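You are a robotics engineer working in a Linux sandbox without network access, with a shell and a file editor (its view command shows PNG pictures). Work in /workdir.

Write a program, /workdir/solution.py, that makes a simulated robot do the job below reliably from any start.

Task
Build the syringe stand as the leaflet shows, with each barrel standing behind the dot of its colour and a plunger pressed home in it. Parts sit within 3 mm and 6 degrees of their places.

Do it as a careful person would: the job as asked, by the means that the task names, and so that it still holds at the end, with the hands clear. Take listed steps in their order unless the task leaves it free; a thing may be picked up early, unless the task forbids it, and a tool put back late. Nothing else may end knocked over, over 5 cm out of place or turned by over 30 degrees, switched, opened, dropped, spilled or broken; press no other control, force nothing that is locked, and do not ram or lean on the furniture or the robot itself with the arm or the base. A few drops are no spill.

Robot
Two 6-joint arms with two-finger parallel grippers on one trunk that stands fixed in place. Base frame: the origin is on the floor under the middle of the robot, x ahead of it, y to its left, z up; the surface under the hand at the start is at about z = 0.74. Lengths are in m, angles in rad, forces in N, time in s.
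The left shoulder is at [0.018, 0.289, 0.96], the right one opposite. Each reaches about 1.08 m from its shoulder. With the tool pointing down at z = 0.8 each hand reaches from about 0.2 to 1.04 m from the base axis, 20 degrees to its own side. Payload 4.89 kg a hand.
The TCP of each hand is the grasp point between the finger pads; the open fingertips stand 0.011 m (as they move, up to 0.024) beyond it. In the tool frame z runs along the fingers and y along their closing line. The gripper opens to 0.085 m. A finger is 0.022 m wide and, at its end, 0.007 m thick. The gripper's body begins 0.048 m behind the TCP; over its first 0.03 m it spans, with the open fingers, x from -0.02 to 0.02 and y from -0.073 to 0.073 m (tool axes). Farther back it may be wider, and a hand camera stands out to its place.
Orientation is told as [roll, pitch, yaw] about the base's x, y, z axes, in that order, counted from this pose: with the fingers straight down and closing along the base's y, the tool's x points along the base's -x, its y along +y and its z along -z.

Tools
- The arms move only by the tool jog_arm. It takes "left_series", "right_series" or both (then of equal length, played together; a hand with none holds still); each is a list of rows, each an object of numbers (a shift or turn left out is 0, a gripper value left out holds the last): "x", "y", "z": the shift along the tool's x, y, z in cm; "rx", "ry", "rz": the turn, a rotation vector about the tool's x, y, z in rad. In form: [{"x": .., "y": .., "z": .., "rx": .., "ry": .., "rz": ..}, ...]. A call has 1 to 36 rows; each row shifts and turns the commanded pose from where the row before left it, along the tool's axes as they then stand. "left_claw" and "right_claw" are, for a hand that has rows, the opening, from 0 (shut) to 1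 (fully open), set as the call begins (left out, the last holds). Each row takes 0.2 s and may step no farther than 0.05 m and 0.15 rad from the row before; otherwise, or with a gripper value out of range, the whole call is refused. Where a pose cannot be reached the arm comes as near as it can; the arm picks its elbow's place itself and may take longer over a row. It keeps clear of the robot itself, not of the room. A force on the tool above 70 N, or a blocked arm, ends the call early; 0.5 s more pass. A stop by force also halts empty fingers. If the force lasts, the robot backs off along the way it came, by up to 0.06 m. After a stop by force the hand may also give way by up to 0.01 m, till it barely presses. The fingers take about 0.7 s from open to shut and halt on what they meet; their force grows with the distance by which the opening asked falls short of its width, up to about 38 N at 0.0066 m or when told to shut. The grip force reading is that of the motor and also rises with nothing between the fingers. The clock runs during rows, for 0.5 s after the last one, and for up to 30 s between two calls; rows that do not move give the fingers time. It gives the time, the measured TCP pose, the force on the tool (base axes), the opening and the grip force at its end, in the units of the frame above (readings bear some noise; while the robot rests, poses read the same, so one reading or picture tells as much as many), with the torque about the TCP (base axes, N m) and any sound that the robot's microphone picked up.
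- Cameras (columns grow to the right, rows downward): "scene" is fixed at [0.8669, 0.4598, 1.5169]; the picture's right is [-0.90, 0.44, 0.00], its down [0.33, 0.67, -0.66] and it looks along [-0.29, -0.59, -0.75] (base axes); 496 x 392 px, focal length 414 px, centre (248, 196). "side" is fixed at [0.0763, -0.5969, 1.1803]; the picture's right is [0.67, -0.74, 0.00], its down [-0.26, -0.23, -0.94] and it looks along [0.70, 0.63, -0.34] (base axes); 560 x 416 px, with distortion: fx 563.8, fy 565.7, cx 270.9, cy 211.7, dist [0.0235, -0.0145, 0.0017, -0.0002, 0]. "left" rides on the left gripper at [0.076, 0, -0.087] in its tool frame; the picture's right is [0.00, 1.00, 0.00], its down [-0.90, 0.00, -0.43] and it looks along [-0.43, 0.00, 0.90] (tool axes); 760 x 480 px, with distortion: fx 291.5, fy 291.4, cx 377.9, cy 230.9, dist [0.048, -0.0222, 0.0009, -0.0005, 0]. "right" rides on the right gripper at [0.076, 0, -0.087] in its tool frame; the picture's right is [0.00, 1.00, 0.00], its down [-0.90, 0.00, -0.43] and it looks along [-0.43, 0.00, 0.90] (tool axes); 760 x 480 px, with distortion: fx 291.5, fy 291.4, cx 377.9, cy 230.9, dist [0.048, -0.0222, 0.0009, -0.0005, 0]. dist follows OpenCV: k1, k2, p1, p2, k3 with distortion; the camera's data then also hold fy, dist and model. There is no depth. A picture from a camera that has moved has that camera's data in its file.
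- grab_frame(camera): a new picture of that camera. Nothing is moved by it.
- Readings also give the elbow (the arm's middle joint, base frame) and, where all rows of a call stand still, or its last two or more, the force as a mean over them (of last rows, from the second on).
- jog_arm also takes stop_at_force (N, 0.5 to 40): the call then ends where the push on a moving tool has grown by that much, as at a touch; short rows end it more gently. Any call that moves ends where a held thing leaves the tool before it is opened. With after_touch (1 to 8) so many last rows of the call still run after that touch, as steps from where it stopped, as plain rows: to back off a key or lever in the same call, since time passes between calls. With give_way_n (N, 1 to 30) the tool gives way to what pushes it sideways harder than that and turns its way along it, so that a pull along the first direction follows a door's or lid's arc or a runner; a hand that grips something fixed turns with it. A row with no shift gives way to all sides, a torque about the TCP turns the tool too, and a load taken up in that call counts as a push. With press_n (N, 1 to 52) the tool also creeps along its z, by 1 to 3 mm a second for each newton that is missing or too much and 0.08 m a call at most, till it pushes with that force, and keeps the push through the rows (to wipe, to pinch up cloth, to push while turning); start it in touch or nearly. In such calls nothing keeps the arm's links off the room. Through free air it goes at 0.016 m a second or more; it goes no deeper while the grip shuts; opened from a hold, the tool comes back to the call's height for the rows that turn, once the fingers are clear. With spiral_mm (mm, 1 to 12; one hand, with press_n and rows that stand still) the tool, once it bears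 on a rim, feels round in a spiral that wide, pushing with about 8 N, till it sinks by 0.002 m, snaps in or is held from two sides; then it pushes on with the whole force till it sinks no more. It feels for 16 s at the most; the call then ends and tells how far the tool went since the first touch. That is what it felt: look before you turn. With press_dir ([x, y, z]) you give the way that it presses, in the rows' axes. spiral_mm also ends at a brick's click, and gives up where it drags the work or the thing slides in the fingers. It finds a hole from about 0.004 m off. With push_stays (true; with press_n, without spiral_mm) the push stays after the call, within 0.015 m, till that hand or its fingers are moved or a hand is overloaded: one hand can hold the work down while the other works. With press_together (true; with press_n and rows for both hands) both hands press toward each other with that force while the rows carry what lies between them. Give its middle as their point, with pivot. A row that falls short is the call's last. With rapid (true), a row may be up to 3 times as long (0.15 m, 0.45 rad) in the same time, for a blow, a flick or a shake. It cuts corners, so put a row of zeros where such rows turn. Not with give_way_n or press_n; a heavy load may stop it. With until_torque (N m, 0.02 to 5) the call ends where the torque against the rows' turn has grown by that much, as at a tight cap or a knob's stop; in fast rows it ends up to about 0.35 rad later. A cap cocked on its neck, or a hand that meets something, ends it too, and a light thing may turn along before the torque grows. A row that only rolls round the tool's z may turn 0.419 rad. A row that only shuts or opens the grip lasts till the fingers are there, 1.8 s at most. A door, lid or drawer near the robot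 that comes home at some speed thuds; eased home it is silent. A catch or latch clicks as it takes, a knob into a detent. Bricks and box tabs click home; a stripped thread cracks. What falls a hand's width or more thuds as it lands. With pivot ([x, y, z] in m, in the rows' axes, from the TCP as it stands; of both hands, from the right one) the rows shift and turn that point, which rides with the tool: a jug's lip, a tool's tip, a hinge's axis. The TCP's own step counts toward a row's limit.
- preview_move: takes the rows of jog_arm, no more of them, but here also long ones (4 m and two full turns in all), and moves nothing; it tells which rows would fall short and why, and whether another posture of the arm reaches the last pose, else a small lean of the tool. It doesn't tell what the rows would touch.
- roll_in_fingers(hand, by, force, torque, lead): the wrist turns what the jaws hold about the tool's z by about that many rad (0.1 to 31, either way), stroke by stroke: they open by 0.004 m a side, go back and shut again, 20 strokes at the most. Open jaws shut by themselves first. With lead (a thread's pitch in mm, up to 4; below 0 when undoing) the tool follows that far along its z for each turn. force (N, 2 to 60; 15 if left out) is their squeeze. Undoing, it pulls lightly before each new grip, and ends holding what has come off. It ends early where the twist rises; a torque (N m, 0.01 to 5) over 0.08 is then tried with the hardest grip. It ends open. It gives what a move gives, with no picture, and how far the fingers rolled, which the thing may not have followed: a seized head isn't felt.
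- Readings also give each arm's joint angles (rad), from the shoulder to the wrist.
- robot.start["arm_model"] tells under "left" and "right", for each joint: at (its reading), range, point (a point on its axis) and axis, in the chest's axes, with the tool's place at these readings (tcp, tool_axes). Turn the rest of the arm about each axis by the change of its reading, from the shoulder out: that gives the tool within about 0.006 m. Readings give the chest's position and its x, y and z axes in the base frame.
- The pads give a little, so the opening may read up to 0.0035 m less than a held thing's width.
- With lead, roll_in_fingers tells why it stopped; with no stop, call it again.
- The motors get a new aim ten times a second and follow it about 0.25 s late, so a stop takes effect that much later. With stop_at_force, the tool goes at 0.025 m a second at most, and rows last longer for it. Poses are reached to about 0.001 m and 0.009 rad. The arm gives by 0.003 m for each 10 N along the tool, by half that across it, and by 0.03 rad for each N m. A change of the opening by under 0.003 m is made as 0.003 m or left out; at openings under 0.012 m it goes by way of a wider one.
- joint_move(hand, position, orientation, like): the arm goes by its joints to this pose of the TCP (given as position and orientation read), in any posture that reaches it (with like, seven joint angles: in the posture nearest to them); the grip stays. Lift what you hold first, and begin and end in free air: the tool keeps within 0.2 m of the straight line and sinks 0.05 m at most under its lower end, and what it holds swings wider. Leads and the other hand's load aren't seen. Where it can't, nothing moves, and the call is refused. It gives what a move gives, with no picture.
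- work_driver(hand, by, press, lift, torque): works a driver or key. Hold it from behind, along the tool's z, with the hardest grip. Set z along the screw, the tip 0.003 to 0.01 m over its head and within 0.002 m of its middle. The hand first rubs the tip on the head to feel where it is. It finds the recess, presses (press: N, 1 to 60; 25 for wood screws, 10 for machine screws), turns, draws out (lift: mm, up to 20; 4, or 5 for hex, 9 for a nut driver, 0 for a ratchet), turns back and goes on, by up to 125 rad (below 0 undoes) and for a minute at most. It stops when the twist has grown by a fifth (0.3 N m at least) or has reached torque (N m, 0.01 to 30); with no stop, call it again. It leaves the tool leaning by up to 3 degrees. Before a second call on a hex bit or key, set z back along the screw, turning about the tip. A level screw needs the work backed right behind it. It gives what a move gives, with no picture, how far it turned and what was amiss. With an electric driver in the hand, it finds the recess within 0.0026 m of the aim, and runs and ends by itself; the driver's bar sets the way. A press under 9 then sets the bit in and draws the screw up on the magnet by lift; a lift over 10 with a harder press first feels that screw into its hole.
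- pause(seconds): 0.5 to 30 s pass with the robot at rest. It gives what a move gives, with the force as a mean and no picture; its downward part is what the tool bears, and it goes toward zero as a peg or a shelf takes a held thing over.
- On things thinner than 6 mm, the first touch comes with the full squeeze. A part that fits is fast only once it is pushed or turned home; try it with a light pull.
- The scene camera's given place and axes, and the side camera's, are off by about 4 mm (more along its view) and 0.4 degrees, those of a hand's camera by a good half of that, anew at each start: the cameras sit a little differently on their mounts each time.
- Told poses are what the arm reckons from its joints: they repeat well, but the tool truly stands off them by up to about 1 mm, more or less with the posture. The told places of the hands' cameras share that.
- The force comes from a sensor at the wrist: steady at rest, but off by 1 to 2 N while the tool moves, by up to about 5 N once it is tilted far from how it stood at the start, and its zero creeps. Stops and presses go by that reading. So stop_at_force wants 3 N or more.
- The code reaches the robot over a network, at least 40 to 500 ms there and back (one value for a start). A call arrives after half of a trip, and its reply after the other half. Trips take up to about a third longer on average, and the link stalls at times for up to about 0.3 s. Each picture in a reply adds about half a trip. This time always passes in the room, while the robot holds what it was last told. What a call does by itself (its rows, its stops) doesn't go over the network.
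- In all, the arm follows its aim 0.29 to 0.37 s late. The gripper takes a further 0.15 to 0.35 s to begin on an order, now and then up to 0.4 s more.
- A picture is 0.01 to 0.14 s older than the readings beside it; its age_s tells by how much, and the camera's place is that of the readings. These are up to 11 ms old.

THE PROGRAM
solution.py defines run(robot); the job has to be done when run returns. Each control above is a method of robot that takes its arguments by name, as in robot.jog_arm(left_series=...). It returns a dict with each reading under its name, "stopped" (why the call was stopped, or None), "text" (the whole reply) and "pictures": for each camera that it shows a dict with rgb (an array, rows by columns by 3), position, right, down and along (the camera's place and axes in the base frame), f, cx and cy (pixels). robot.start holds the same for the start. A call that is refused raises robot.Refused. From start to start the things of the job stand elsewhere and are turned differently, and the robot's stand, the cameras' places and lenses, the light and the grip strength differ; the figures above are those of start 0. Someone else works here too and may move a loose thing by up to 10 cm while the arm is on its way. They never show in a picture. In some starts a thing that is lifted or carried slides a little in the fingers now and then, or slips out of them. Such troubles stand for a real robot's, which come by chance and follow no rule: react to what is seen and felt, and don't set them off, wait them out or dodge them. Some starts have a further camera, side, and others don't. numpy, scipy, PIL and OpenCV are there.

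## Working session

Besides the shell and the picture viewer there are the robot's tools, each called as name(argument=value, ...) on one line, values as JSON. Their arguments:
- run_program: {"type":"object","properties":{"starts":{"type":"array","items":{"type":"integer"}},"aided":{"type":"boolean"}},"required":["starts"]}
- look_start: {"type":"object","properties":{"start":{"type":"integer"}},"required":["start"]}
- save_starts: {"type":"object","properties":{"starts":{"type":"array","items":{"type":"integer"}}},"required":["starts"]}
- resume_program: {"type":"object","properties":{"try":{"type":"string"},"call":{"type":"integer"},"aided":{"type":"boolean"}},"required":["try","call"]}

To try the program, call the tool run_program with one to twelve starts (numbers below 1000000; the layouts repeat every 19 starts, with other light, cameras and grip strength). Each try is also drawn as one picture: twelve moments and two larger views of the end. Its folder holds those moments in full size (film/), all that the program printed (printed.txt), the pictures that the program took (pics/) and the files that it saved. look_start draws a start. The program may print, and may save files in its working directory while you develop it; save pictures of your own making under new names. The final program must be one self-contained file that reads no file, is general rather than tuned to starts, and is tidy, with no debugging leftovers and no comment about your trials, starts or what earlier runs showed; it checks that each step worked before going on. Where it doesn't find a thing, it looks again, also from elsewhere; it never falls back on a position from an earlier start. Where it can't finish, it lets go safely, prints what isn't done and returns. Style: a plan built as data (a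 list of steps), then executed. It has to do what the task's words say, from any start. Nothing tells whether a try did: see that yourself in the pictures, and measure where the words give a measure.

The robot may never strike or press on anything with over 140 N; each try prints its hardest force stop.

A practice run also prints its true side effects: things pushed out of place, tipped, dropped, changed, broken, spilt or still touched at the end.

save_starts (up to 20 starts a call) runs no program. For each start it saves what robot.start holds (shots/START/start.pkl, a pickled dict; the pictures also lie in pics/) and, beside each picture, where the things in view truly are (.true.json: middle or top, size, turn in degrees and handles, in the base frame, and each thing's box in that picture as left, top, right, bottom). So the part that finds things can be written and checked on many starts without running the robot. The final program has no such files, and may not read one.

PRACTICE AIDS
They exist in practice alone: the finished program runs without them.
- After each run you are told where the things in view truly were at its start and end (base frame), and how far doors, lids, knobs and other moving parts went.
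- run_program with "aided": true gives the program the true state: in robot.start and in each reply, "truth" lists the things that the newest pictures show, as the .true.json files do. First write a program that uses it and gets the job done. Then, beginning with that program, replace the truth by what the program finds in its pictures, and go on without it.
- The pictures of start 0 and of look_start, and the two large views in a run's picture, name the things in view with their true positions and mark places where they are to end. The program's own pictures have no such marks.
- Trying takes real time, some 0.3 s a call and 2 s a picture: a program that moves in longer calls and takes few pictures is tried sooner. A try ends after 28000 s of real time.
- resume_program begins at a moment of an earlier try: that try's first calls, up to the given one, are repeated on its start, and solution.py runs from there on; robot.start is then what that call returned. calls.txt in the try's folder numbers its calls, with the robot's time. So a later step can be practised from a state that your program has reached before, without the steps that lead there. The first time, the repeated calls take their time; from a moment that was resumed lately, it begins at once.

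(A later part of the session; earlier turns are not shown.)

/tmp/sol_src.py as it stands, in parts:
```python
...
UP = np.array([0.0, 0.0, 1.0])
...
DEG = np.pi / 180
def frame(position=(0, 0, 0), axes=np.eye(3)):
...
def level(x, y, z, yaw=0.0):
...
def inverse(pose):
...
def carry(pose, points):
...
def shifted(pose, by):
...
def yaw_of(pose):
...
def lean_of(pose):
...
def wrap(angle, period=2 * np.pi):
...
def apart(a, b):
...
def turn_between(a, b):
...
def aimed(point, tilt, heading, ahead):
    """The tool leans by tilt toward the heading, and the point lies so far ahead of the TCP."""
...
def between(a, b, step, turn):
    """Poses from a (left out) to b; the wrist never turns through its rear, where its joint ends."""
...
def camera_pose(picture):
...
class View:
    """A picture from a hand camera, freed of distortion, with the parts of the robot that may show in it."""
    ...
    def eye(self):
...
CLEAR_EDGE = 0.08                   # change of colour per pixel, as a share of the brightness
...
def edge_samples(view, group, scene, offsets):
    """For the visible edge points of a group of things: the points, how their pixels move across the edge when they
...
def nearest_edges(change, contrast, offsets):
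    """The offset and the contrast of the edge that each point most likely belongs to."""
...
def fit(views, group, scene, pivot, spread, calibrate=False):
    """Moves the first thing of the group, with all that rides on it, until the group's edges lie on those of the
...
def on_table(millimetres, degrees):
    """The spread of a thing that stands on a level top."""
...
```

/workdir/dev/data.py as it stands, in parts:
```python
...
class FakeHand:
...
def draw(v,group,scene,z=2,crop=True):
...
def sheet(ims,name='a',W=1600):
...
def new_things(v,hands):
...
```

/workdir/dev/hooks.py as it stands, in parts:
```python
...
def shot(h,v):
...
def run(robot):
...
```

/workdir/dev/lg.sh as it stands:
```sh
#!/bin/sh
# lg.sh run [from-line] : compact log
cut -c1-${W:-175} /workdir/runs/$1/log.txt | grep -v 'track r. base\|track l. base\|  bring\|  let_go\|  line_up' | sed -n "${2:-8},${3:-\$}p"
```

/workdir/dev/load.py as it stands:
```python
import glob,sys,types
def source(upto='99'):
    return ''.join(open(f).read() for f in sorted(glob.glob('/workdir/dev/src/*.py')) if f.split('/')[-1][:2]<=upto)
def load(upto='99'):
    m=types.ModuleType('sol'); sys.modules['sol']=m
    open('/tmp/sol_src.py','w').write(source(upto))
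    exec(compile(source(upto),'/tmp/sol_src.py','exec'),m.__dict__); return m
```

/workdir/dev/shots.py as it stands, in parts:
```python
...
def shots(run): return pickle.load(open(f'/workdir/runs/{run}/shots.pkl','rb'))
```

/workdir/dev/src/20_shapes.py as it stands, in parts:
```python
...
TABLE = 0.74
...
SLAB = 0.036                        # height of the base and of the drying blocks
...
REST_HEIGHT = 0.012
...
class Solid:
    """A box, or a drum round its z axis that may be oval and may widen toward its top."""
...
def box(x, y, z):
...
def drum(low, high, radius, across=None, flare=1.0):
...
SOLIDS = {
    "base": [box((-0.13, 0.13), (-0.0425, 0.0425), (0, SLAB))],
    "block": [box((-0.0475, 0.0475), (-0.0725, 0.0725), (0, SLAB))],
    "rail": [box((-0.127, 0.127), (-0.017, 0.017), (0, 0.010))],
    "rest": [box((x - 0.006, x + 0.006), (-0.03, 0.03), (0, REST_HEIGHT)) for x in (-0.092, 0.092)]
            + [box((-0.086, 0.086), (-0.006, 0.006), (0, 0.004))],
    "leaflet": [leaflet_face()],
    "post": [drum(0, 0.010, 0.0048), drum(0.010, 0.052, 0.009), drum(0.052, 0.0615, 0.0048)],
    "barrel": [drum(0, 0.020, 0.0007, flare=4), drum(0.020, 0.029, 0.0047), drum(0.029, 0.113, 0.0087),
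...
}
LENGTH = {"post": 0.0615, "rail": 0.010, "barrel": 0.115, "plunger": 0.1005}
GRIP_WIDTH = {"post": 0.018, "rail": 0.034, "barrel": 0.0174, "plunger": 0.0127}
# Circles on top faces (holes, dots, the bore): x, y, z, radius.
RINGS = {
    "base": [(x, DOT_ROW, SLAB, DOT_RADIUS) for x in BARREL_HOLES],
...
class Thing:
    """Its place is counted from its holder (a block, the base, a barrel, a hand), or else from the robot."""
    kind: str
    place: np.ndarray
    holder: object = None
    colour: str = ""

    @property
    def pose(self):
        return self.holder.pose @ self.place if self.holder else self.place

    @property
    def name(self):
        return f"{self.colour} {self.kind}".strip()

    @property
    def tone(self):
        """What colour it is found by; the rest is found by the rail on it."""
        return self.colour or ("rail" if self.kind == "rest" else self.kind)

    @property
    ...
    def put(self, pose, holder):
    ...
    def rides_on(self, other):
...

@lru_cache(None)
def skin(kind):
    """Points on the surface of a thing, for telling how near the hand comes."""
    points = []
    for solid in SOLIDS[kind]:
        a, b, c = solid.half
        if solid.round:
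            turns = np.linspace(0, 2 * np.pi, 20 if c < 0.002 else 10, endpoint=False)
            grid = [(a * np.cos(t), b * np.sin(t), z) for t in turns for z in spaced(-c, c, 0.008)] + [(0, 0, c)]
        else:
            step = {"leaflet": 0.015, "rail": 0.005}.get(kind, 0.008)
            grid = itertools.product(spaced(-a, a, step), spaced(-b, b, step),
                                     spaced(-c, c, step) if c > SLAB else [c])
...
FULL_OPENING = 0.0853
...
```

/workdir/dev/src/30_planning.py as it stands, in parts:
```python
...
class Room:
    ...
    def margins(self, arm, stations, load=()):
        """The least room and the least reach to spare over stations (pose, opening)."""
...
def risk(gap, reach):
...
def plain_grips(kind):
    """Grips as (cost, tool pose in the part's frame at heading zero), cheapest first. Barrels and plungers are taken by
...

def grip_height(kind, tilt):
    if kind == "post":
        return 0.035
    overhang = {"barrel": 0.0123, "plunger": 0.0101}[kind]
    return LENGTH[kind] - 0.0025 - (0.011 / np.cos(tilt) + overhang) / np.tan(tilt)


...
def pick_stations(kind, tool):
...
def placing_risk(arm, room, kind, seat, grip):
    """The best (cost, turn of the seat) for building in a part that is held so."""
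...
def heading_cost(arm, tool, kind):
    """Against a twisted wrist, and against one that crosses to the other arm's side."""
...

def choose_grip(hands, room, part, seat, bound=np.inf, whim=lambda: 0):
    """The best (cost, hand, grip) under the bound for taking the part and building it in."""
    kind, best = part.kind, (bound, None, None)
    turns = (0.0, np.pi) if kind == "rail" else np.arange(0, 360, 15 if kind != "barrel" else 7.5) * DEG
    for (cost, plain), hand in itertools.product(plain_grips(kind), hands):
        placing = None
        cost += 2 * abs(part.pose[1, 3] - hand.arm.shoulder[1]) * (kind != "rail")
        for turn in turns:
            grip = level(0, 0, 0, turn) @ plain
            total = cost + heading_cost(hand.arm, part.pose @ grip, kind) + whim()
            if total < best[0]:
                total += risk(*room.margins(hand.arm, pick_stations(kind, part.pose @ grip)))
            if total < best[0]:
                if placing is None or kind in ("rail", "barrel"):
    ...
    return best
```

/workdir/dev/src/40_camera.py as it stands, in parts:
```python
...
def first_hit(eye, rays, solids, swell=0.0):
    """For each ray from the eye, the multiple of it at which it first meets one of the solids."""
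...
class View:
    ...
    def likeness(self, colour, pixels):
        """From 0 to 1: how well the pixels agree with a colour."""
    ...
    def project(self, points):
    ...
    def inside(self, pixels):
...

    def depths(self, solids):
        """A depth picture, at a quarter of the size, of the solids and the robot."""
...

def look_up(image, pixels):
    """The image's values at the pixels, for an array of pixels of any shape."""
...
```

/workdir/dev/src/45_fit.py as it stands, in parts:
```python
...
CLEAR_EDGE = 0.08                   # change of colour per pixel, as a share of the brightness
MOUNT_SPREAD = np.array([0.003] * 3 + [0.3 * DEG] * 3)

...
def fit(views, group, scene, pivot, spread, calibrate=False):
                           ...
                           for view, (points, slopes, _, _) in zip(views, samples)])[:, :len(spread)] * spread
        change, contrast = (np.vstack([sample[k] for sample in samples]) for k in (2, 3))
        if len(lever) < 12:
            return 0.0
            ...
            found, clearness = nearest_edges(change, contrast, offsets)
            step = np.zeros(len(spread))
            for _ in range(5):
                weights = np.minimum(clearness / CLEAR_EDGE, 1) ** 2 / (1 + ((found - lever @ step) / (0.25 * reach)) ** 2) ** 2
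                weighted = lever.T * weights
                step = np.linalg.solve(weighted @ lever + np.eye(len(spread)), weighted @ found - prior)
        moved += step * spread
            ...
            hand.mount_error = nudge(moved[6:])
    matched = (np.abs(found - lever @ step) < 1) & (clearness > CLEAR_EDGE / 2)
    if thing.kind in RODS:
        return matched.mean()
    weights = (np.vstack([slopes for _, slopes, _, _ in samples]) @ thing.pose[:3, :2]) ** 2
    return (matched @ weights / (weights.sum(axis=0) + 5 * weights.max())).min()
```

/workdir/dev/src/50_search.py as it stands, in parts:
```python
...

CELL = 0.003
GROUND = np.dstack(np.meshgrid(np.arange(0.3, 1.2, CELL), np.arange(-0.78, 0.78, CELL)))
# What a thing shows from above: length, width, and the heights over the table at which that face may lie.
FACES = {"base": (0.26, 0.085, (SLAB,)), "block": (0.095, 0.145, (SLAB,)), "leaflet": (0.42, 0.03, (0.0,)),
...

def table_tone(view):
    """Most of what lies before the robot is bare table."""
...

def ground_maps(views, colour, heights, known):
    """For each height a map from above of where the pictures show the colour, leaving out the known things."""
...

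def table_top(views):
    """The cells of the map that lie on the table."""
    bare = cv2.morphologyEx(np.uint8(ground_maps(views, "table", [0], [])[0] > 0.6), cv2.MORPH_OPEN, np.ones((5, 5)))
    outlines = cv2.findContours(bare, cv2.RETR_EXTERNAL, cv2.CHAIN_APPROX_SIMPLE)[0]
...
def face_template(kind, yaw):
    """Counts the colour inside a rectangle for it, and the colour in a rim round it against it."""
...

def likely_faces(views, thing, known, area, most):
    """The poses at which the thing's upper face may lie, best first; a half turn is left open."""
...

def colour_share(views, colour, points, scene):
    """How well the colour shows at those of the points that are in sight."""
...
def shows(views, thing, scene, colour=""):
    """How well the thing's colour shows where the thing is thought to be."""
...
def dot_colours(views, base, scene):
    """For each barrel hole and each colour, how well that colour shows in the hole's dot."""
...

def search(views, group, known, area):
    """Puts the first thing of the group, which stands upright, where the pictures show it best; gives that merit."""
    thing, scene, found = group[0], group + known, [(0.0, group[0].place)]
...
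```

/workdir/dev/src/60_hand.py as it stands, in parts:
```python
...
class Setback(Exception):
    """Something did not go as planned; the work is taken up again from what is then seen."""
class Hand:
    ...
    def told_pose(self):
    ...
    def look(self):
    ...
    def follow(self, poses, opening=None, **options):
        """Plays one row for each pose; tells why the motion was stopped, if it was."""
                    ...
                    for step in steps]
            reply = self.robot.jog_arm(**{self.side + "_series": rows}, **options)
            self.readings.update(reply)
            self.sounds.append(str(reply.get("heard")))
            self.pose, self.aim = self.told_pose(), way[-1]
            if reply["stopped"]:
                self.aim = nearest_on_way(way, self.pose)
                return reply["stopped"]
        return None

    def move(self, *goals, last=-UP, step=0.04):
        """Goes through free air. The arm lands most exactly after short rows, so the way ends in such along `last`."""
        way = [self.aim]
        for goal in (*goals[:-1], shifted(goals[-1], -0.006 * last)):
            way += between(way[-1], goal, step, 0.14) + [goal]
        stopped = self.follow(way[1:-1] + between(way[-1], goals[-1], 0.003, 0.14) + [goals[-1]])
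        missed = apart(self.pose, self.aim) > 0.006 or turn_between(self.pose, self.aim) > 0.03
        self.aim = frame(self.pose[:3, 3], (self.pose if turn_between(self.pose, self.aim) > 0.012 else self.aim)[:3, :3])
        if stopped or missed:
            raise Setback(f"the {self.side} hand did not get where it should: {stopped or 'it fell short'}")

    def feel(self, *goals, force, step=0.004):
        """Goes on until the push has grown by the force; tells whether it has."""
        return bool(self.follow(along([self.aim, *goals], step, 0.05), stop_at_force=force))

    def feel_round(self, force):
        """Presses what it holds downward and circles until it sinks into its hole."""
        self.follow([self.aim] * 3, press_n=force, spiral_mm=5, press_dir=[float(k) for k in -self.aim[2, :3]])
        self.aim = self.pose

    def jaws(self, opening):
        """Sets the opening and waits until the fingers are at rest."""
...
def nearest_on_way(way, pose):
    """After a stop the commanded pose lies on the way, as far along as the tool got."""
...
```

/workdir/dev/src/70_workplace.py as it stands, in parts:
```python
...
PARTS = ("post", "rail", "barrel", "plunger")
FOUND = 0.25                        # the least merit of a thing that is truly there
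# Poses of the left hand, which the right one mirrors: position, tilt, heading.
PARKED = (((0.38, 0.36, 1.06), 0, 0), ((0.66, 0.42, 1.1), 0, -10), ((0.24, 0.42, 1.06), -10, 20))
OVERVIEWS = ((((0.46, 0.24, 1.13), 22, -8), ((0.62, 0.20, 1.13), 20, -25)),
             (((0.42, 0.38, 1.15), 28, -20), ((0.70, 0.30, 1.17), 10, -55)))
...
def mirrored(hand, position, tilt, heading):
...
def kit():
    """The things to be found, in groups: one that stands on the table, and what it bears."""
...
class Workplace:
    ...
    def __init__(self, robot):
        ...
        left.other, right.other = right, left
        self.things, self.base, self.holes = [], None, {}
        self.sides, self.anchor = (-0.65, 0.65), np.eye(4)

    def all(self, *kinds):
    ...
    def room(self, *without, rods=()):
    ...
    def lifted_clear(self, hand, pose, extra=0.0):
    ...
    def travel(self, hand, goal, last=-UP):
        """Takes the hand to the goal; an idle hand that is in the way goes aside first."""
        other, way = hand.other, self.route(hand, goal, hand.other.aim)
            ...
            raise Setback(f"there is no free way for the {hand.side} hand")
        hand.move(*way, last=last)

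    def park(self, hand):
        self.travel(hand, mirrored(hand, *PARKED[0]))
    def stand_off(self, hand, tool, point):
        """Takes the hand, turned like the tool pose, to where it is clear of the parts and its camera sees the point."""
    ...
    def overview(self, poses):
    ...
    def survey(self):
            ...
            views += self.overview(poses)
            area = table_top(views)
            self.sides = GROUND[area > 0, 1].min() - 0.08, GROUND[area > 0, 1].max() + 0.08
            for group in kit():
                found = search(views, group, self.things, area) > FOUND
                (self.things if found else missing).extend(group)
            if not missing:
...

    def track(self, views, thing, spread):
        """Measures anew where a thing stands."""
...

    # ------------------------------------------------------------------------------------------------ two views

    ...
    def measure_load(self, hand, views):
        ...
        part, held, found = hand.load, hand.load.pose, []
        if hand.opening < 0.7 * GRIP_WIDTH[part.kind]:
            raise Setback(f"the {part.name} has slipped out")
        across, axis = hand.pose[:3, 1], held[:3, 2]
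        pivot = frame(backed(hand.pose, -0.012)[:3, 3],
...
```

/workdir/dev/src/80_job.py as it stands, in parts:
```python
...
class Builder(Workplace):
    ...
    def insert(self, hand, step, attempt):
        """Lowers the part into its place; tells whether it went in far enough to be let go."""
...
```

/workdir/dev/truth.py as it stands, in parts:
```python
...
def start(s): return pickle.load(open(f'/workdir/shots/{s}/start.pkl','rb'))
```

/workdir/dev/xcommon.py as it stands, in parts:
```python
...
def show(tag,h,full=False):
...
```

```bash
cd /workdir && cat >> dev/data.py <<'EOF'
def at(run,calls):
    V=[v for v in new_views_cached(run) if v.shot['call'] in calls]; H={v.hand.side:v.hand for v in V}
    for side in('left','right'):
        if side not in H: H[side]=FakeHand(start(0),side); H[side].pose=V[0].shot['other'][0]
    return V,new_things(V[-1],H)
import functools
@functools.lru_cache(2)
def _shots(run): return shots(run)
def new_views_cached(run,calls=None):
    class Lazy(list): pass
    s=int(run.split('start')[1]); st=start(s%19); out=[]
    for sh in _shots(run):
        if calls is not None and sh['call'] not in calls: continue
        h=FakeHand(st,sh['side']); h.opening=sh['opening']; h.pose=sh['tool']; h.mount=inverse(h.pose)@camera_pose(sh['pic']); h.mount_error=sh['mount_error']; h.table_tone=sh['table_tone']; h.middle=0
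        v=View(sh['pic'],h,[Solid(p,hf,r) for p,hf,r in sh['solids']]); v.shot=sh; out.append(v)
    return out
def at(run,calls):
    V=new_views_cached(run,calls); H={v.hand.side:v.hand for v in V}
    for side in('left','right'):
        if side not in H: H[side]=FakeHand(start(0),side); H[side].pose=V[0].shot['other'][0]
    return V,new_things(V[-1],H)
EOF
cat > /tmp/a.py <<'EOF'
import sys; sys.path.insert(0,'/workdir/dev')
from data import *
ims=[]
V,th=at('017_start1',(139,141)); b=[t for t in th if t.colour=='blue'][0]
fit(V[1:],[t for t in [b.holder]+th if t.rides_on(b.holder)][:1]+[t for t in th if t.holder is b.holder],th,b.holder.pose,on_table(1,.3))
for v in V: ims.append(draw(v,[b],th,5 if v is V[0] else 3))
print(fit(V,[b],th,b.pose,np.array([.0003]*3+[2*DEG]*2+[0])),lean_of(b.pose)/DEG)
for v in V: ims.append(draw(v,[b],th,5 if v is V[0] else 3))
V,th=at('017_start12',(104,)); b=[t for t in th if t.kind=='rail'][0]
ims.append(draw(V[0],[b],th,2))
sheet(ims)
EOF
python /tmp/a.py
```

```text
0.6386861313868614 2.707451598696165
```

View /workdir/view/a.png

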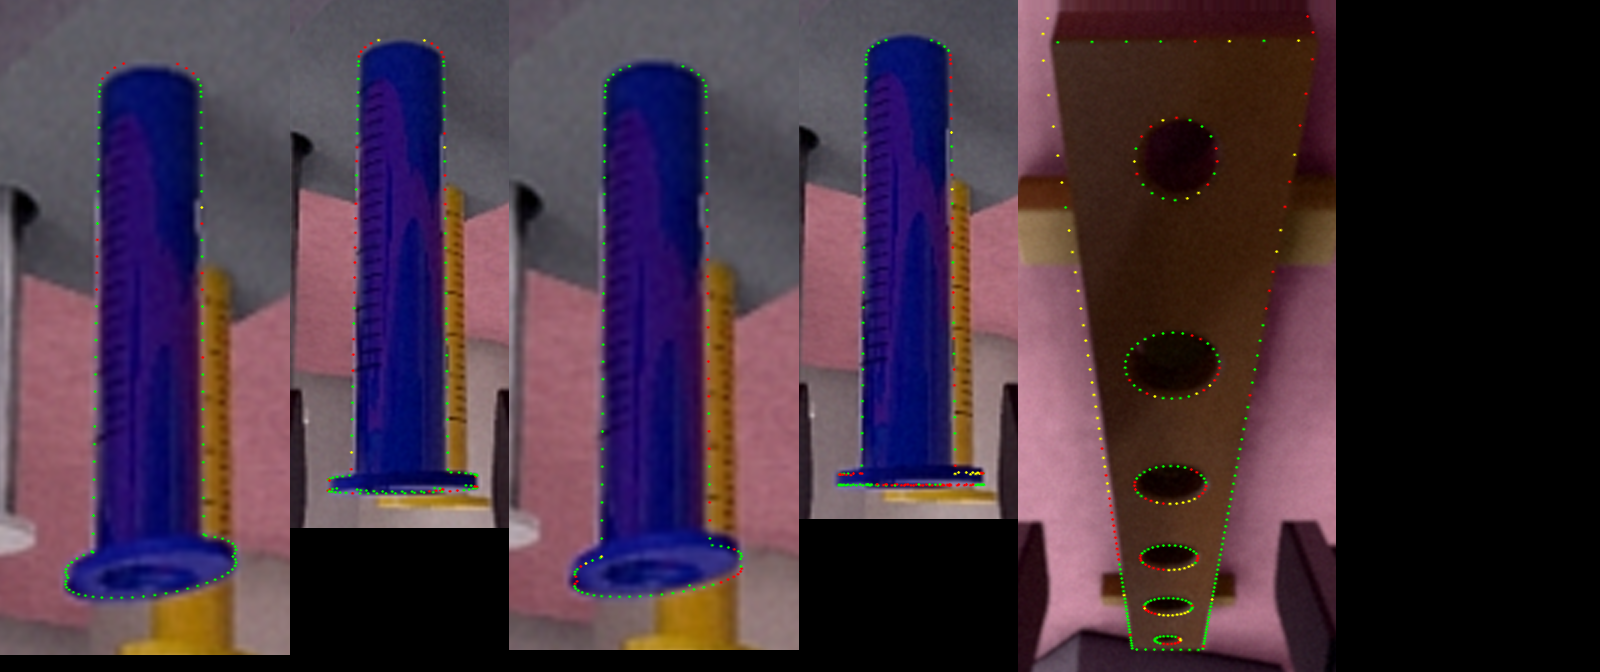

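```bash
cd /workdir && cat > dev/t_res.py <<'EOF'
import sys; sys.path.insert(0,'/workdir/dev')
from data import *
from collections import defaultdict
R=defaultdict(list)
for run in sys.argv[1:]:
    for sh in shots(run):
        if not ('fetch' in sh['tag']): continue
        V,th=at(run,(sh['call'],)); v=V[0]
        for blk in [t for t in th if t.kind=='block' and np.linalg.norm(t.pose[:3,3]-v.eye)<.33]:
            grp=[t for t in th if t.holder is blk]
            q=fit(V,[blk],th,blk.pose,on_table(3,1)); q=fit(V,[blk],th,blk.pose,on_table(1,.5))
            if q<.4: continue
            for t in grp:
                if lean_of(t.pose)>.001: continue
                off=np.arange(-4,4.1,.5); p,sl,ch,co=edge_samples(v,[t],th,off)
                if not len(p): continue
                f,c=nearest_edges(ch,co,off); loc=carry(inverse(t.pose),p); n=sl@t.pose[:3,:3]; k=np.linalg.norm(n,axis=1); n/=k[:,None]
                rad=loc*(1,1,0); sgn=np.sign((n*rad).sum(1)); eye=carry(inverse(t.pose),v.eye)
                for l,nn,ff,cc,kk,s in zip(loc,n,f,c,k,sgn):
                    if cc<CLEAR_EDGE*.7: continue
                    z=round(l[2]*1e3,1); isend=any(abs(l[2]-(S_.pose[2,3]+e*S_.half[2]))<1e-5 for S_ in SOLIDS[t.kind] for e in(-1,1))
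                    cosv=l[:2]@eye[:2]/np.hypot(*l[:2])/np.hypot(*eye[:2])
                    key=(t.kind,z if isend else -1,round(np.hypot(*l[:2])*1e3/(3 if t.kind=='barrel' and z>112 else .1))*(3 if t.kind=='barrel' and z>112 else .1),'near' if cosv>.7 else 'far' if cosv<-.7 else 'side')
                    R[key].append(ff/kk*s*1e3)
for k in sorted(R):
    if len(R[k])>15: print(k[0],k[1],'%.1f'%k[2],k[3],len(R[k]),np.round(np.percentile(R[k],(25,50,75)),2))
EOF
python dev/t_res.py 017_start0 017_start1 017_start12 016_start0
```

```text
barrel -1 8.7 side 1680 [-0.77 -0.54 -0.34]
barrel 29.0 8.7 near 75 [-1.19 -1.03 -0.85]
barrel 29.0 8.7 side 296 [-1.09 -0.84 -0.61]
barrel 113.0 12.0 near 18 [-0.48 -0.36 -0.16]
barrel 113.0 12.0 side 172 [-0.54 -0.33 -0.13]
barrel 113.0 15.0 near 22 [-0.37 -0.24 -0.13]
barrel 113.0 15.0 side 125 [-0.52 -0.34 -0.2 ]
barrel 113.0 18.0 near 24 [-0.41 -0.17 -0.11]
barrel 113.0 18.0 side 84 [-0.59 -0.31 -0.01]
barrel 115.0 9.0 far 83 [-0.42  0.57  0.7 ]
barrel 115.0 9.0 side 73 [-0.56 -0.23  0.26]
barrel 115.0 12.0 far 161 [0.1  0.28 0.45]
barrel 115.0 12.0 side 229 [-0.28  0.01  0.3 ]
barrel 115.0 15.0 far 131 [-0.15  0.13  0.34]
barrel 115.0 15.0 side 136 [-0.46  0.04  0.42]
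barrel 115.0 18.0 far 87 [-0.29  0.04  0.35]
barrel 115.0 18.0 side 99 [-0.38 -0.07  0.35]
plunger -1 6.2 side 2464 [0.09 0.33 0.59]
plunger 98.0 9.5 near 50 [-0.46 -0.18 -0.01]
plunger 98.0 9.5 side 370 [-0.42 -0.12  0.07]
plunger 100.5 9.5 far 306 [0.15 0.27 0.43]
plunger 100.5 9.5 side 453 [-0.1   0.09  0.28]
post -1 4.8 side 48 [-0.    0.07  0.27]
post -1 9.0 side 416 [-0.33 -0.22 -0.12]
post 10.0 9.0 near 57 [-0.24 -0.09 -0.02]
post 10.0 9.0 side 141 [-0.23 -0.11 -0.02]
post 52.0 9.0 far 37 [-0.03  0.02  0.11]
post 52.0 9.0 side 187 [-0.15 -0.06  0.01]
post 61.5 4.8 far 69 [-0.53 -0.41 -0.34]
post 61.5 4.8 side 101 [-0.52 -0.35  0.04]
```

```bash
cd /workdir
python - <<'EOF'
p='dev/src/20_shapes.py'; s=open(p).read()
old=s[s.index('    "post": [drum(0, 0.010'):s.index('LENGTH = {')]
new='''    "post": [drum(0, 0.010, 0.0048), drum(0.010, 0.052, 0.0088), drum(0.052, 0.0611, 0.0048)],
    "barrel": [drum(0, 0.020, 0.0007, flare=4), drum(0.020, 0.0296, 0.0047), drum(0.0296, 0.1133, 0.0082),
               drum(0.1133, 0.1152, 0.0168, 0.0104)],
    "plunger": [drum(0, 0.008, 0.0068), box((-0.0065, 0.0065), (-0.0007, 0.0007), (0.008, 0.098)),
                box((-0.0007, 0.0007), (-0.0065, 0.0065), (0.008, 0.098)), drum(0.0982, 0.1007, 0.0095)],
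}
'''
s=s.replace(old,new)
open(p,'w').write(s)
p='dev/src/45_fit.py'; s=open(p).read()
s=s.replace('''        change, contrast = (np.vstack([sample[k] for sample in samples]) for k in (2, 3))
''','''        slopes, change, contrast = (np.vstack([sample[k] for sample in samples]) for k in (1, 2, 3))
''')
s=s.replace('''            step = np.zeros(len(spread))
            for _ in range(5):
                weights = np.minimum(clearness / CLEAR_EDGE, 1) ** 2 / (1 + ((found - lever @ step) / (0.25 * reach)) ** 2) ** 2
                weighted = lever.T * weights
''','''            step, tolerance = np.zeros(len(spread)), np.hypot(0.9, MODEL_ERROR * np.linalg.norm(slopes, axis=1))
            for _ in range(5):
                outlying = 1 + ((found - lever @ step) / (0.25 * reach * tolerance)) ** 2
                weighted = lever.T * (np.minimum(clearness / CLEAR_EDGE, 1) / outlying / tolerance) ** 2
''')
s=s.replace("matched = (np.abs(found - lever @ step) < 1) &","matched = (np.abs(found - lever @ step) < tolerance) &")
s=s.replace("weights = (np.vstack([slopes for _, slopes, _, _ in samples]) @ thing.pose[:3, :2]) ** 2","weights = (slopes @ thing.pose[:3, :2] / tolerance[:, None]) ** 2")
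s=s.replace("MOUNT_SPREAD =","MODEL_ERROR = 0.0004\nMOUNT_SPREAD =")
open(p,'w').write(s)
EOF
python dev/t_res.py 017_start1 017_start12 | grep -v "barrel 11"
cat > /tmp/a.py <<'EOF'
import sys; sys.path.insert(0,'/workdir/dev')
from data import *
for calls,c in (((115,117),'red'),((139,141),'blue'),((162,164),'green'),((194,196),'yellow')):
    V,th=at('017_start1',calls); b=[t for t in th if t.colour==c][0]
    q=fit(V[1:],[b.holder]+[t for t in th if t.holder is b.holder],th,b.holder.pose,on_table(1,.3))
    print(c,'%.2f %.2f'%(q,fit(V,[b],th,b.pose,np.array([.0003]*3+[2*DEG]*2+[0]))),lean_of(b.pose)/DEG)
V,th=at('017_start12',(104,)); b=[t for t in th if t.kind=='rail'][0]; print(fit(V,[b],th,b.pose,on_table(1,.3)))
for calls,c in (((134,135),'red'),((158,159),'blue'),((190,191),'green'),((213,214),'yellow'),((248,249),'blue')):
    V,th=at('017_start1',calls); b=[t for t in th if t.colour==c][0]; V[1].correction=V[1].shot['anchor']
    q=fit(V,[b],th,b.pose@frame(.057*UP),np.array([.001,.001,.003,1.5*DEG,1.5*DEG,7*DEG]))
    u=min([u for v in V for u in v.shot['truth'] if u['name']=='syringe barrel'],key=lambda u:np.linalg.norm(u['centre']-carry(b.pose,.057*UP)))
    print(c,q,wrap(yaw_of(b.pose)-u['yaw']*DEG,np.pi)/DEG)
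EOF
python /tmp/a.py
```

```text
barrel -1 8.2 side 1065 [-0.41 -0.16  0.06]
barrel -1 9.0 far 62 [-0.46  0.58  0.7 ]
barrel -1 9.0 side 46 [-0.37  0.05  0.34]
barrel 29.6 8.2 near 41 [-0.59 -0.41 -0.27]
barrel 29.6 8.2 side 161 [-0.48 -0.3  -0.09]
plunger -1 6.5 side 1968 [-0.17  0.04  0.36]
plunger 98.2 9.5 near 37 [-0.3   0.04  0.1 ]
plunger 98.2 9.5 side 303 [-0.36 -0.02  0.2 ]
plunger 100.7 9.5 far 243 [0.01 0.13 0.27]
plunger 100.7 9.5 near 17 [-0.99 -0.72  0.37]
plunger 100.7 9.5 side 371 [-0.15  0.03  0.19]
post -1 4.8 side 24 [-0.09  0.06  0.28]
post -1 8.8 side 208 [-0.2  -0.07  0.02]
post 10.0 8.8 near 20 [-0.13 -0.07  0.04]
post 10.0 8.8 side 73 [-0.14  0.01  0.12]
post 52.0 8.8 side 91 [-0.02  0.09  0.18]
post 61.1 4.8 far 36 [-0.3  -0.18  0.  ]
post 61.1 4.8 side 46 [-0.27 -0.15  0.15]
red 0.69 0.95 1.65905193122839
blue 0.85 0.95 0.2962379711521497
green 0.83 0.94 0.5870652111654896
yellow 0.77 0.90 0.38339132222523603
0.6620563862711702
red 0.8860759493670886 -0.8757807515492338
blue 0.898936170212766 -5.920590733773079
green 0.8733333333333333 0.1612121545007603
yellow 0.9530201342281879 1.547063813577715
blue 0.888 -1.9034449841422174
```

```bash
cd /workdir && python - <<'EOF'
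def edit(p,*pairs):
    s=open(p).read()
    for a,b in pairs:
        assert a in s,(p,a)
        s=s.replace(a,b)
    open(p,'w').write(s)
def between_(p,a,b,new):
    s=open(p).read(); i=s.index(a); j=s.index(b,i) if b else len(s)
    open(p,'w').write(s[:i]+new+s[j:])

edit('dev/src/20_shapes.py',
 ('drum(0.020, 0.0296, 0.0047), drum(0.0296, 0.1133, 0.0082)','drum(0.020, 0.030, 0.0047), drum(0.030, 0.1133, 0.0081)'),
 ('''    @property
    def name(self):''','''    @property
    def middle(self):
        return carry(self.pose, LENGTH.get(self.kind, SLAB) / 2 * UP)

    @property
    def name(self):'''),
 ('''"plunger": 0.0127}
''','''"plunger": 0.0127}
FLANGE_WIDTH = 0.0208
'''))

# ---- search
p='dev/src/50_search.py'
between_(p,'# What a thing shows from above','def table_tone','''# What a standing thing shows from above: the length, width and height of that face.
FACES = {"base": (0.26, 0.085, SLAB), "block": (0.095, 0.145, SLAB), "leaflet": (0.42, 0.03, 0.0),
         "rest": (0.254, 0.034, REST_HEIGHT + 0.010)}
# The coloured length of a loose part: points along it, its half width, and the height of its middle in the part's frame.
SPINES = {"post": (np.linspace(-0.026, 0.026, 7), 0.009, 0.0305), "barrel": (np.linspace(-0.039, 0.039, 9), 0.0085, 0.072),
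          "plunger": (np.linspace(-0.046, 0.046, 9), 0.0065, 0.050),
          "rail": (np.array([-0.122, -0.092, -0.046, 0, 0.046, 0.092, 0.122]), 0.017, 0.005)}
LOOKS_LIKE = {"post": ("post", "rail"), "rail": ("post", "rail"), "barrel": (), "plunger": ("plunger", "block")}


''')
between_(p,'def ground_maps','def table_top','''def colour_picture(view, colour, without):
    """Where the picture shows the colour, leaving out the robot and some things; and what is left of the picture."""
    pixels = np.dstack(np.meshgrid(*map(np.arange, view.size)))
    covered = view.covered([solid for thing in without for solid in thing.solids])
    left = np.float32(view.inside(pixels) & (look_up(covered, pixels / 4) == 0))
    return left * view.likeness(colour, pixels), left


def ground_map(views, colour, height, known):
    """A map from above of where the pictures show the colour at this height, leaving out the known things."""
    points = np.dstack([GROUND, np.full(GROUND.shape[:2], TABLE + height)])
    total, count = sum(np.array([look_up(image, view.project(points)) for image in colour_picture(view, colour, known)])
                       for view in views)
    return total / np.maximum(count, 1)


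''')
edit(p,('ground_maps(views, "table", [0], [])[0] > 0.6','ground_map(views, "table", 0, []) > 0.6'))
between_(p,'def likely_faces','def colour_share','''def likely_poses(views, thing, known, area):
    """The few poses at which a thing that stands on the table may be, each also turned by a half turn."""
    length, width, height = FACES[thing.kind]
    ground = cv2.morphologyEx(ground_map(views, thing.tone, height, known), cv2.MORPH_CLOSE, np.ones((7, 7)))
    yaws = np.arange(0, np.pi, 0.012 / max(length, width))
    scores = np.array([cv2.filter2D(ground, -1, face_template(thing.kind, yaw), borderType=cv2.BORDER_CONSTANT) for yaw in yaws])
    best, poses = scores.max(axis=0) * area, []
    while len(poses) < 6 and best.max() > 0.15:
        row, column = np.unravel_index(best.argmax(), best.shape)
        for yaw in yaws[scores[:, row, column].argmax()] + np.array([0, np.pi]):
            poses.append(level(*GROUND[row, column], TABLE, yaw) @ frame((0, -width / 2 * (thing.kind == "leaflet"), 0)))
        best[np.linalg.norm(GROUND - GROUND[row, column], axis=2) < length / 3] = 0
    return poses


def likely_line(views, part, known, places):
    """The middle and the direction of the line at which a loose part's colour stands out most, and how much it does.
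    It may lie or lean in any way over one of the places (x, y). Random lines are drawn, and the best bred on."""
    spine, radius, _ = SPINES[part.kind]
    alike = [thing for thing in known if thing.kind in LOOKS_LIKE[part.kind] + ("leaflet",)]
    pictures = [cv2.GaussianBlur(colour_picture(view, part.tone, alike)[0], (0, 0), 2) for view in views]
    chance, count = np.random.default_rng(0), 40000

    def colour(points):
        return np.array([look_up(picture, view.project(at)) for view, picture, at in zip(views, pictures, points)])

    def merit(middles, directions):
        points = middles[:, None] + spine[:, None] * directions[:, None]
        flanks = np.array([np.cross(directions, middles - view.eye) for view in views])[:, :, None]
        flanks *= (radius + 0.008) / np.linalg.norm(flanks, axis=3, keepdims=True)
        contrast = colour([points] * len(views)) - (colour(points + flanks) + colour(points - flanks)) / 2
        return contrast.mean(axis=(0, 2)) * (points[..., 2].min(axis=1) > TABLE + 0.003) - 0.3 * (middles[:, 2] - TABLE)

    middles = np.c_[places[chance.integers(len(places), size=count)], TABLE + 0.005 + chance.exponential(0.02, count)]
    middles = middles[colour([middles] * len(views)).sum(axis=0).argsort()[-300:]]
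    directions = 0 * middles
    for shift, turn in ((0.008, 1.0), (0.006, 0.2), (0.004, 0.1), (0.002, 0.05), (0.001, 0.02)):
        middles, directions = (np.repeat(old, 6000 // len(old), axis=0) for old in (middles, directions))
        middles += chance.normal(size=middles.shape) * shift
        directions += chance.normal(size=middles.shape) * turn * np.c_[np.ones((len(middles), 2)), chance.random(len(middles)) ** 2]
        directions /= np.linalg.norm(directions, axis=1, keepdims=True)
        merits = merit(middles, directions)
        best = merits.argsort()[-60:]
        middles, directions = middles[best], directions[best]
    return middles[-1], directions[-1], merits.max()


def pose_along(kind, middle, direction):
    """The pose of a loose part along a line; its broad side lies level."""
    across = np.cross(UP, direction) / np.linalg.norm(direction[:2])
    axes = (direction, across, np.cross(direction, across)) if kind == "rail" else (across, np.cross(direction, across), direction)
    return frame(middle, np.column_stack(axes)) @ frame(-SPINES[kind][2] * UP)


''')
between_(p,'def search(',None,'''def search(views, group, known, area, facing=(0, 0)):
    """Puts the first thing of the group, which stands on the table, where the pictures show it best; gives that merit.
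    Its y axis does not point against the facing."""
    thing, scene, found = group[0], group + known, [(FOUND, group[0].place)]
    for pose in likely_poses(views, thing, known, area):
        if pose[:2, 1] @ facing >= 0:
            thing.place = pose
            fit(views, group, scene, thing.pose, on_table(12, 5))
            merit = fit(views, group, scene, thing.pose, on_table(4, 2)) * shows(views, thing, scene)
            if thing.kind == "base":
                merit *= 0.5 + 0.5 * dot_colours(views, thing, scene).max(axis=1).mean()
            found.append((merit, thing.place))
    merit, thing.place = max(found, key=lambda entry: entry[0])
    return merit > FOUND


''')
edit(p,('CELL = 0.003\n','FOUND = 0.25                        # the least merit of a thing that is truly there\nCELL = 0.003\n'),
 ('shows it best; gives that merit.','shows it best, if anywhere.') if False else ('where the pictures show it best; gives that merit.','where the pictures show it best, if they do.'))
between_('dev/src/40_camera.py','    def depths(self','def look_up','''    def covered(self, solids):
        """A picture, at a quarter of the size, that is 1 where the solids or the robot show."""
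        pixels = np.dstack(np.meshgrid(*(np.arange(0, n, 4) for n in self.size)))
        rays = np.dstack([(pixels - self.centre) / self.focal, np.ones(pixels.shape[:2])]) @ self.pose[:3, :3].T
        hits = first_hit(self.eye, rays.reshape(-1, 3), solids + self.robot_solids, 0.002)
        return np.float32(np.isfinite(hits).reshape(pixels.shape[:2]))


''')

# ---- hand
p='dev/src/60_hand.py'
between_(p,'            reply = self.robot.jog_arm','    def feel(self','''            try:
                reply = self.robot.jog_arm(**{self.side + "_series": rows}, **options)
            except self.robot.Refused as refusal:
                raise Setback(f"a move of the {self.side} hand was refused: {refusal}") from refusal
            self.readings.update(reply)
            self.sounds.append(str(reply.get("heard")))
            self.pose, stopped = self.told_pose(), reply["stopped"] or ""
            self.aim = self.pose if "measured one" in stopped else nearest_on_way(way, self.pose) if stopped else way[-1]
            if self.load and ("left the tool" in stopped or not self.holds_load):
                raise Setback(f"the {self.load.name} has slipped out")
            if stopped:
                return stopped
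        return None

    def move(self, *goals, last=-UP, step=0.04, **options):
        """Goes through free air. The arm lands most exactly after short rows, so the way ends in such along `last`."""
        for _ in range(2):
            way = [self.aim]
            for goal in (*goals[:-1], shifted(goals[-1], -0.006 * last)):
                way += between(way[-1], goal, step, 0.14) + [goal]
            stopped = self.follow(way[1:-1] + between(way[-1], goals[-1], 0.003, 0.14) + [goals[-1]], **options)
            distance, turn = apart(self.pose, self.aim), turn_between(self.pose, self.aim)
            self.aim, goals = frame(self.pose[:3, 3], (self.pose if turn > 0.012 else self.aim)[:3, :3]), goals[-1:]
            if stopped or distance > 0.02:
                break
            if distance < 0.004 and turn < 0.03:
                return
        raise Setback(f"the {self.side} hand did not get where it should: {stopped or 'it fell short'}")

''')
edit(p,('spiral_mm=5','spiral_mm=2'),
('''    @property
    def load_solids(self):''','''    @property
    def holds_load(self):
        return self.opening > 0.65 * GRIP_WIDTH[self.load.kind]

    @property
    def load_solids(self):'''))

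# ---- planning
p='dev/src/30_planning.py'
edit(p,('''def grip_height(kind, tilt):''','''@lru_cache(None)
def carrying_grips(kind):
    """Grips that serve only to move a lying part to where it is easier to take."""
    if kind == "rail":
        return plain_grips(kind)
    return sorted(((abs(tilt - 90) / 30 + abs(share - 0.6) + 300 * (ahead - 0.018),
                    aimed((0, 0, share * LENGTH[kind]), tilt * DEG, 0, ahead + 0.0001 * abs(tilt - 90)) @ level(0, 0, 0, flip))
                   for tilt in (90, 70, 110) for share in (0.4, 0.6, 0.75) for ahead in (0.018, 0.021) for flip in (0, np.pi)),
                  key=lambda grip: grip[0])


def grip_height(kind, tilt):'''))
between_(p,'def choose_grip',None,'''def choose_grip(hands, room, part, seat, whim=lambda: 0):
    """The best hand and grip for taking the part and, if a seat is given, for building it in there."""
    kind, best = part.kind, (np.inf, None, None)
    turns = (0.0, np.pi) if kind == "rail" else np.arange(0, 360, 15 if kind != "barrel" else 7.5) * DEG
    if kind != "rail" and lean_of(part.pose) > 45 * DEG:
        turns = np.arctan2(-part.pose[2, 1], -part.pose[2, 0]) + np.array([0, -10, 10, -20, 20, -32, 32]) * DEG
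    for (cost, plain), hand in itertools.product(carrying_grips(kind) if seat is None else plain_grips(kind), hands):
        placing = 0 if seat is None else None
        cost += 2 * abs(part.pose[1, 3] - hand.arm.shoulder[1]) * (kind != "rail")
        for turn in turns:
            grip = level(0, 0, 0, turn) @ plain
            total = cost + heading_cost(hand.arm, part.pose @ grip, kind) + whim()
            if total < best[0]:
                total += risk(*room.margins(hand.arm, pick_stations(kind, part.pose @ grip)))
            if total < best[0]:
                if placing is None or seat is not None and kind in ("rail", "barrel"):
                    placing = placing_risk(hand.arm, room, kind, seat, grip)[0]
                if total + placing < best[0]:
                    best = (total + placing, hand, grip)
    return best[1:]


''')

# ---- workplace
p='dev/src/70_workplace.py'
edit(p,('FOUND = 0.25                        # the least merit of a thing that is truly there\n',''),
('''        self.things, self.base, self.holes = [], None, {}
''','''        self.things, self.base, self.holes, self.area = [], None, {}, None
'''),
('''        hand.move(*way, last=last)

''','''        if len(way) > 1 and way[-2][2, 3] > goal[2, 3] + 0.01 and self.lifted_clear(hand, goal)[2, 3] > goal[2, 3]:
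            hand.move(*way[:-1])
            hand.move(goal, last=last, step=0.005, stop_at_force=7)
        else:
            hand.move(*way, last=last)

'''),
('''        """Takes the hand to the goal; an idle hand that is in the way goes aside first."""''',
 '''        """Takes the hand to the goal, and gently where that lies among the parts. An idle hand in the way goes aside."""'''),
('''            area = table_top(views)
            self.sides = GROUND[area > 0, 1].min() - 0.08, GROUND[area > 0, 1].max() + 0.08
            for group in kit():
                found = search(views, group, self.things, area) > FOUND
''','''            self.area = table_top(views)
            self.sides = GROUND[self.area > 0, 1].min() - 0.08, GROUND[self.area > 0, 1].max() + 0.08
            for group in kit():
                found = search(views, group, self.things, self.area, (group[0].kind == "leaflet", 0))
'''),
('''        if hand.opening < 0.7 * GRIP_WIDTH[part.kind]:
            raise Setback(f"the {part.name} has slipped out")
''',''))
between_(p,'    def track(self','    # ------------------------------------------------------------------------------------------------ two views','''    def close_views(self, point):
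        """Pictures of a spot from two sides, taken by the nearer free hand."""
        hand = min((hand for hand in self.hands if not hand.load), key=lambda hand: -hand.sign * point[1])
        views = []
        if hand.opening < 0.07:
            hand.jaws(FULL_OPENING)
        for tilt, heading in ((25, 25), (5, -45)):
            self.stand_off(hand, mirrored(hand, point * (1, hand.sign, 1), tilt, heading), point)
            views.append(hand.look())
        return views

    def measure(self, views, thing, spread, pivot=None):
        """Measures anew where a thing is; tells whether the pictures show it about where it was."""
        place, group = thing.place, self.group(thing) if thing.kind == "block" else [thing]
        pivot = frame(thing.middle) if pivot is None else pivot
        found = fit(views, group, self.things, pivot, spread) * shows(views, thing, self.things) > FOUND
        thing.place = thing.place if found else place
        return found

    def measure_standing(self, views, part):
        """The same for a part that stands in a block or in the base, with the play that it has there."""
        lean, turn = 1.5 * DEG, {"barrel": 7 * DEG, "rail": 0.5 * DEG}.get(part.kind, 0)
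        spread = (0.0007, 0.0007, 0.003 if part.holder is self.base else 0.0005, lean, lean / (3 if part.kind == "rail" else 1), turn)
        return self.measure(views, part, np.array(spread), part.pose @ frame(min(0.03, LENGTH[part.kind] / 2) * UP))

    def track(self, views, thing, spread=None):
        if not (self.measure_standing(views, thing) if spread is None else self.measure(views, thing, spread)):
            if thing.kind in PARTS:
                self.lose(thing)
            raise Setback(f"the {thing.name} is not where it was")

    # ------------------------------------------------------------------------------------------------ finding again

    def lose(self, part):
        self.things.remove(part)
        self.lost.append(part)

    def take_stock(self):
        """Looks for what has been moved or dropped, from other places too if need be."""
        views = []
        for poses in OVERVIEWS:
            views += self.overview(poses)
            missing = [thing for thing in self.all("base", "block", "leaflet") if not self.find_again(views, thing)]
            for part in list(self.lost):
                self.seek(views, part)
            if not self.lost and all(thing.kind == "leaflet" for thing in missing):
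                break

    def find_again(self, views, thing):
        group = self.group(thing)
        near = self.area * (np.linalg.norm(GROUND - thing.pose[:2, 3], axis=2) < 0.2)
        return (self.measure(views, thing, on_table(4, 1.5))
                or search(views, group, [other for other in self.things if other not in group], near, thing.pose[:2, 1]))

    def seek(self, views, part):
        """Looks for a lost part where it last stood, then wherever its colour shows."""
        self.lost.remove(part)
        self.things.append(part)
        for part.holder, part.place in part.past:
            if shows(views, part, self.things) > FOUND:
                close = self.close_views(part.middle)
                if self.measure(close, part.holder, on_table(3, 1)) and self.measure_standing(close, part):
                    return
        known, places = [thing for thing in self.things if thing is not part], GROUND[self.area > 0]
        for _ in range(3):
            middle, _, contrast = likely_line(views, part, known, places)
            if contrast < 0.08:
                break
            close, found = self.close_views(middle), []
            near = np.linalg.norm(places - middle[:2], axis=1) < 0.04
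            middle, direction, _ = likely_line(close, part, known, places[near])
            for sense in (1, -1):
                part.put(pose_along(part.kind, middle, sense * direction), None)
                for spread in ((0.004, 4 * DEG), (0.0015, 2 * DEG)):
                    spread = np.repeat(spread, 3) * (1, 1, 1, 1, 1, 4 if part.kind == "barrel" else 1)
                    quality = fit(close, [part], self.things, frame(middle, part.pose[:3, :3]), spread)
                found.append((quality * shows(close, part, self.things), part.place))
            merit, part.place = max(found, key=lambda entry: entry[0])
            if merit > 1.3 * FOUND:
                return
            places = places[~near]
        self.lose(part)

''')
edit(p,('self.things, self.base, self.holes, self.area = [], None, {}, None','self.things, self.lost, self.holes = [], [], {}\n        self.base = self.area = None'))
EOF
grep -n "Thing" dev/src/20_shapes.py | head -3
```

```text
74:class Thing:
107:        return self is other or self.holder is other or (isinstance(self.holder, Thing) and self.holder.rides_on(other))
```

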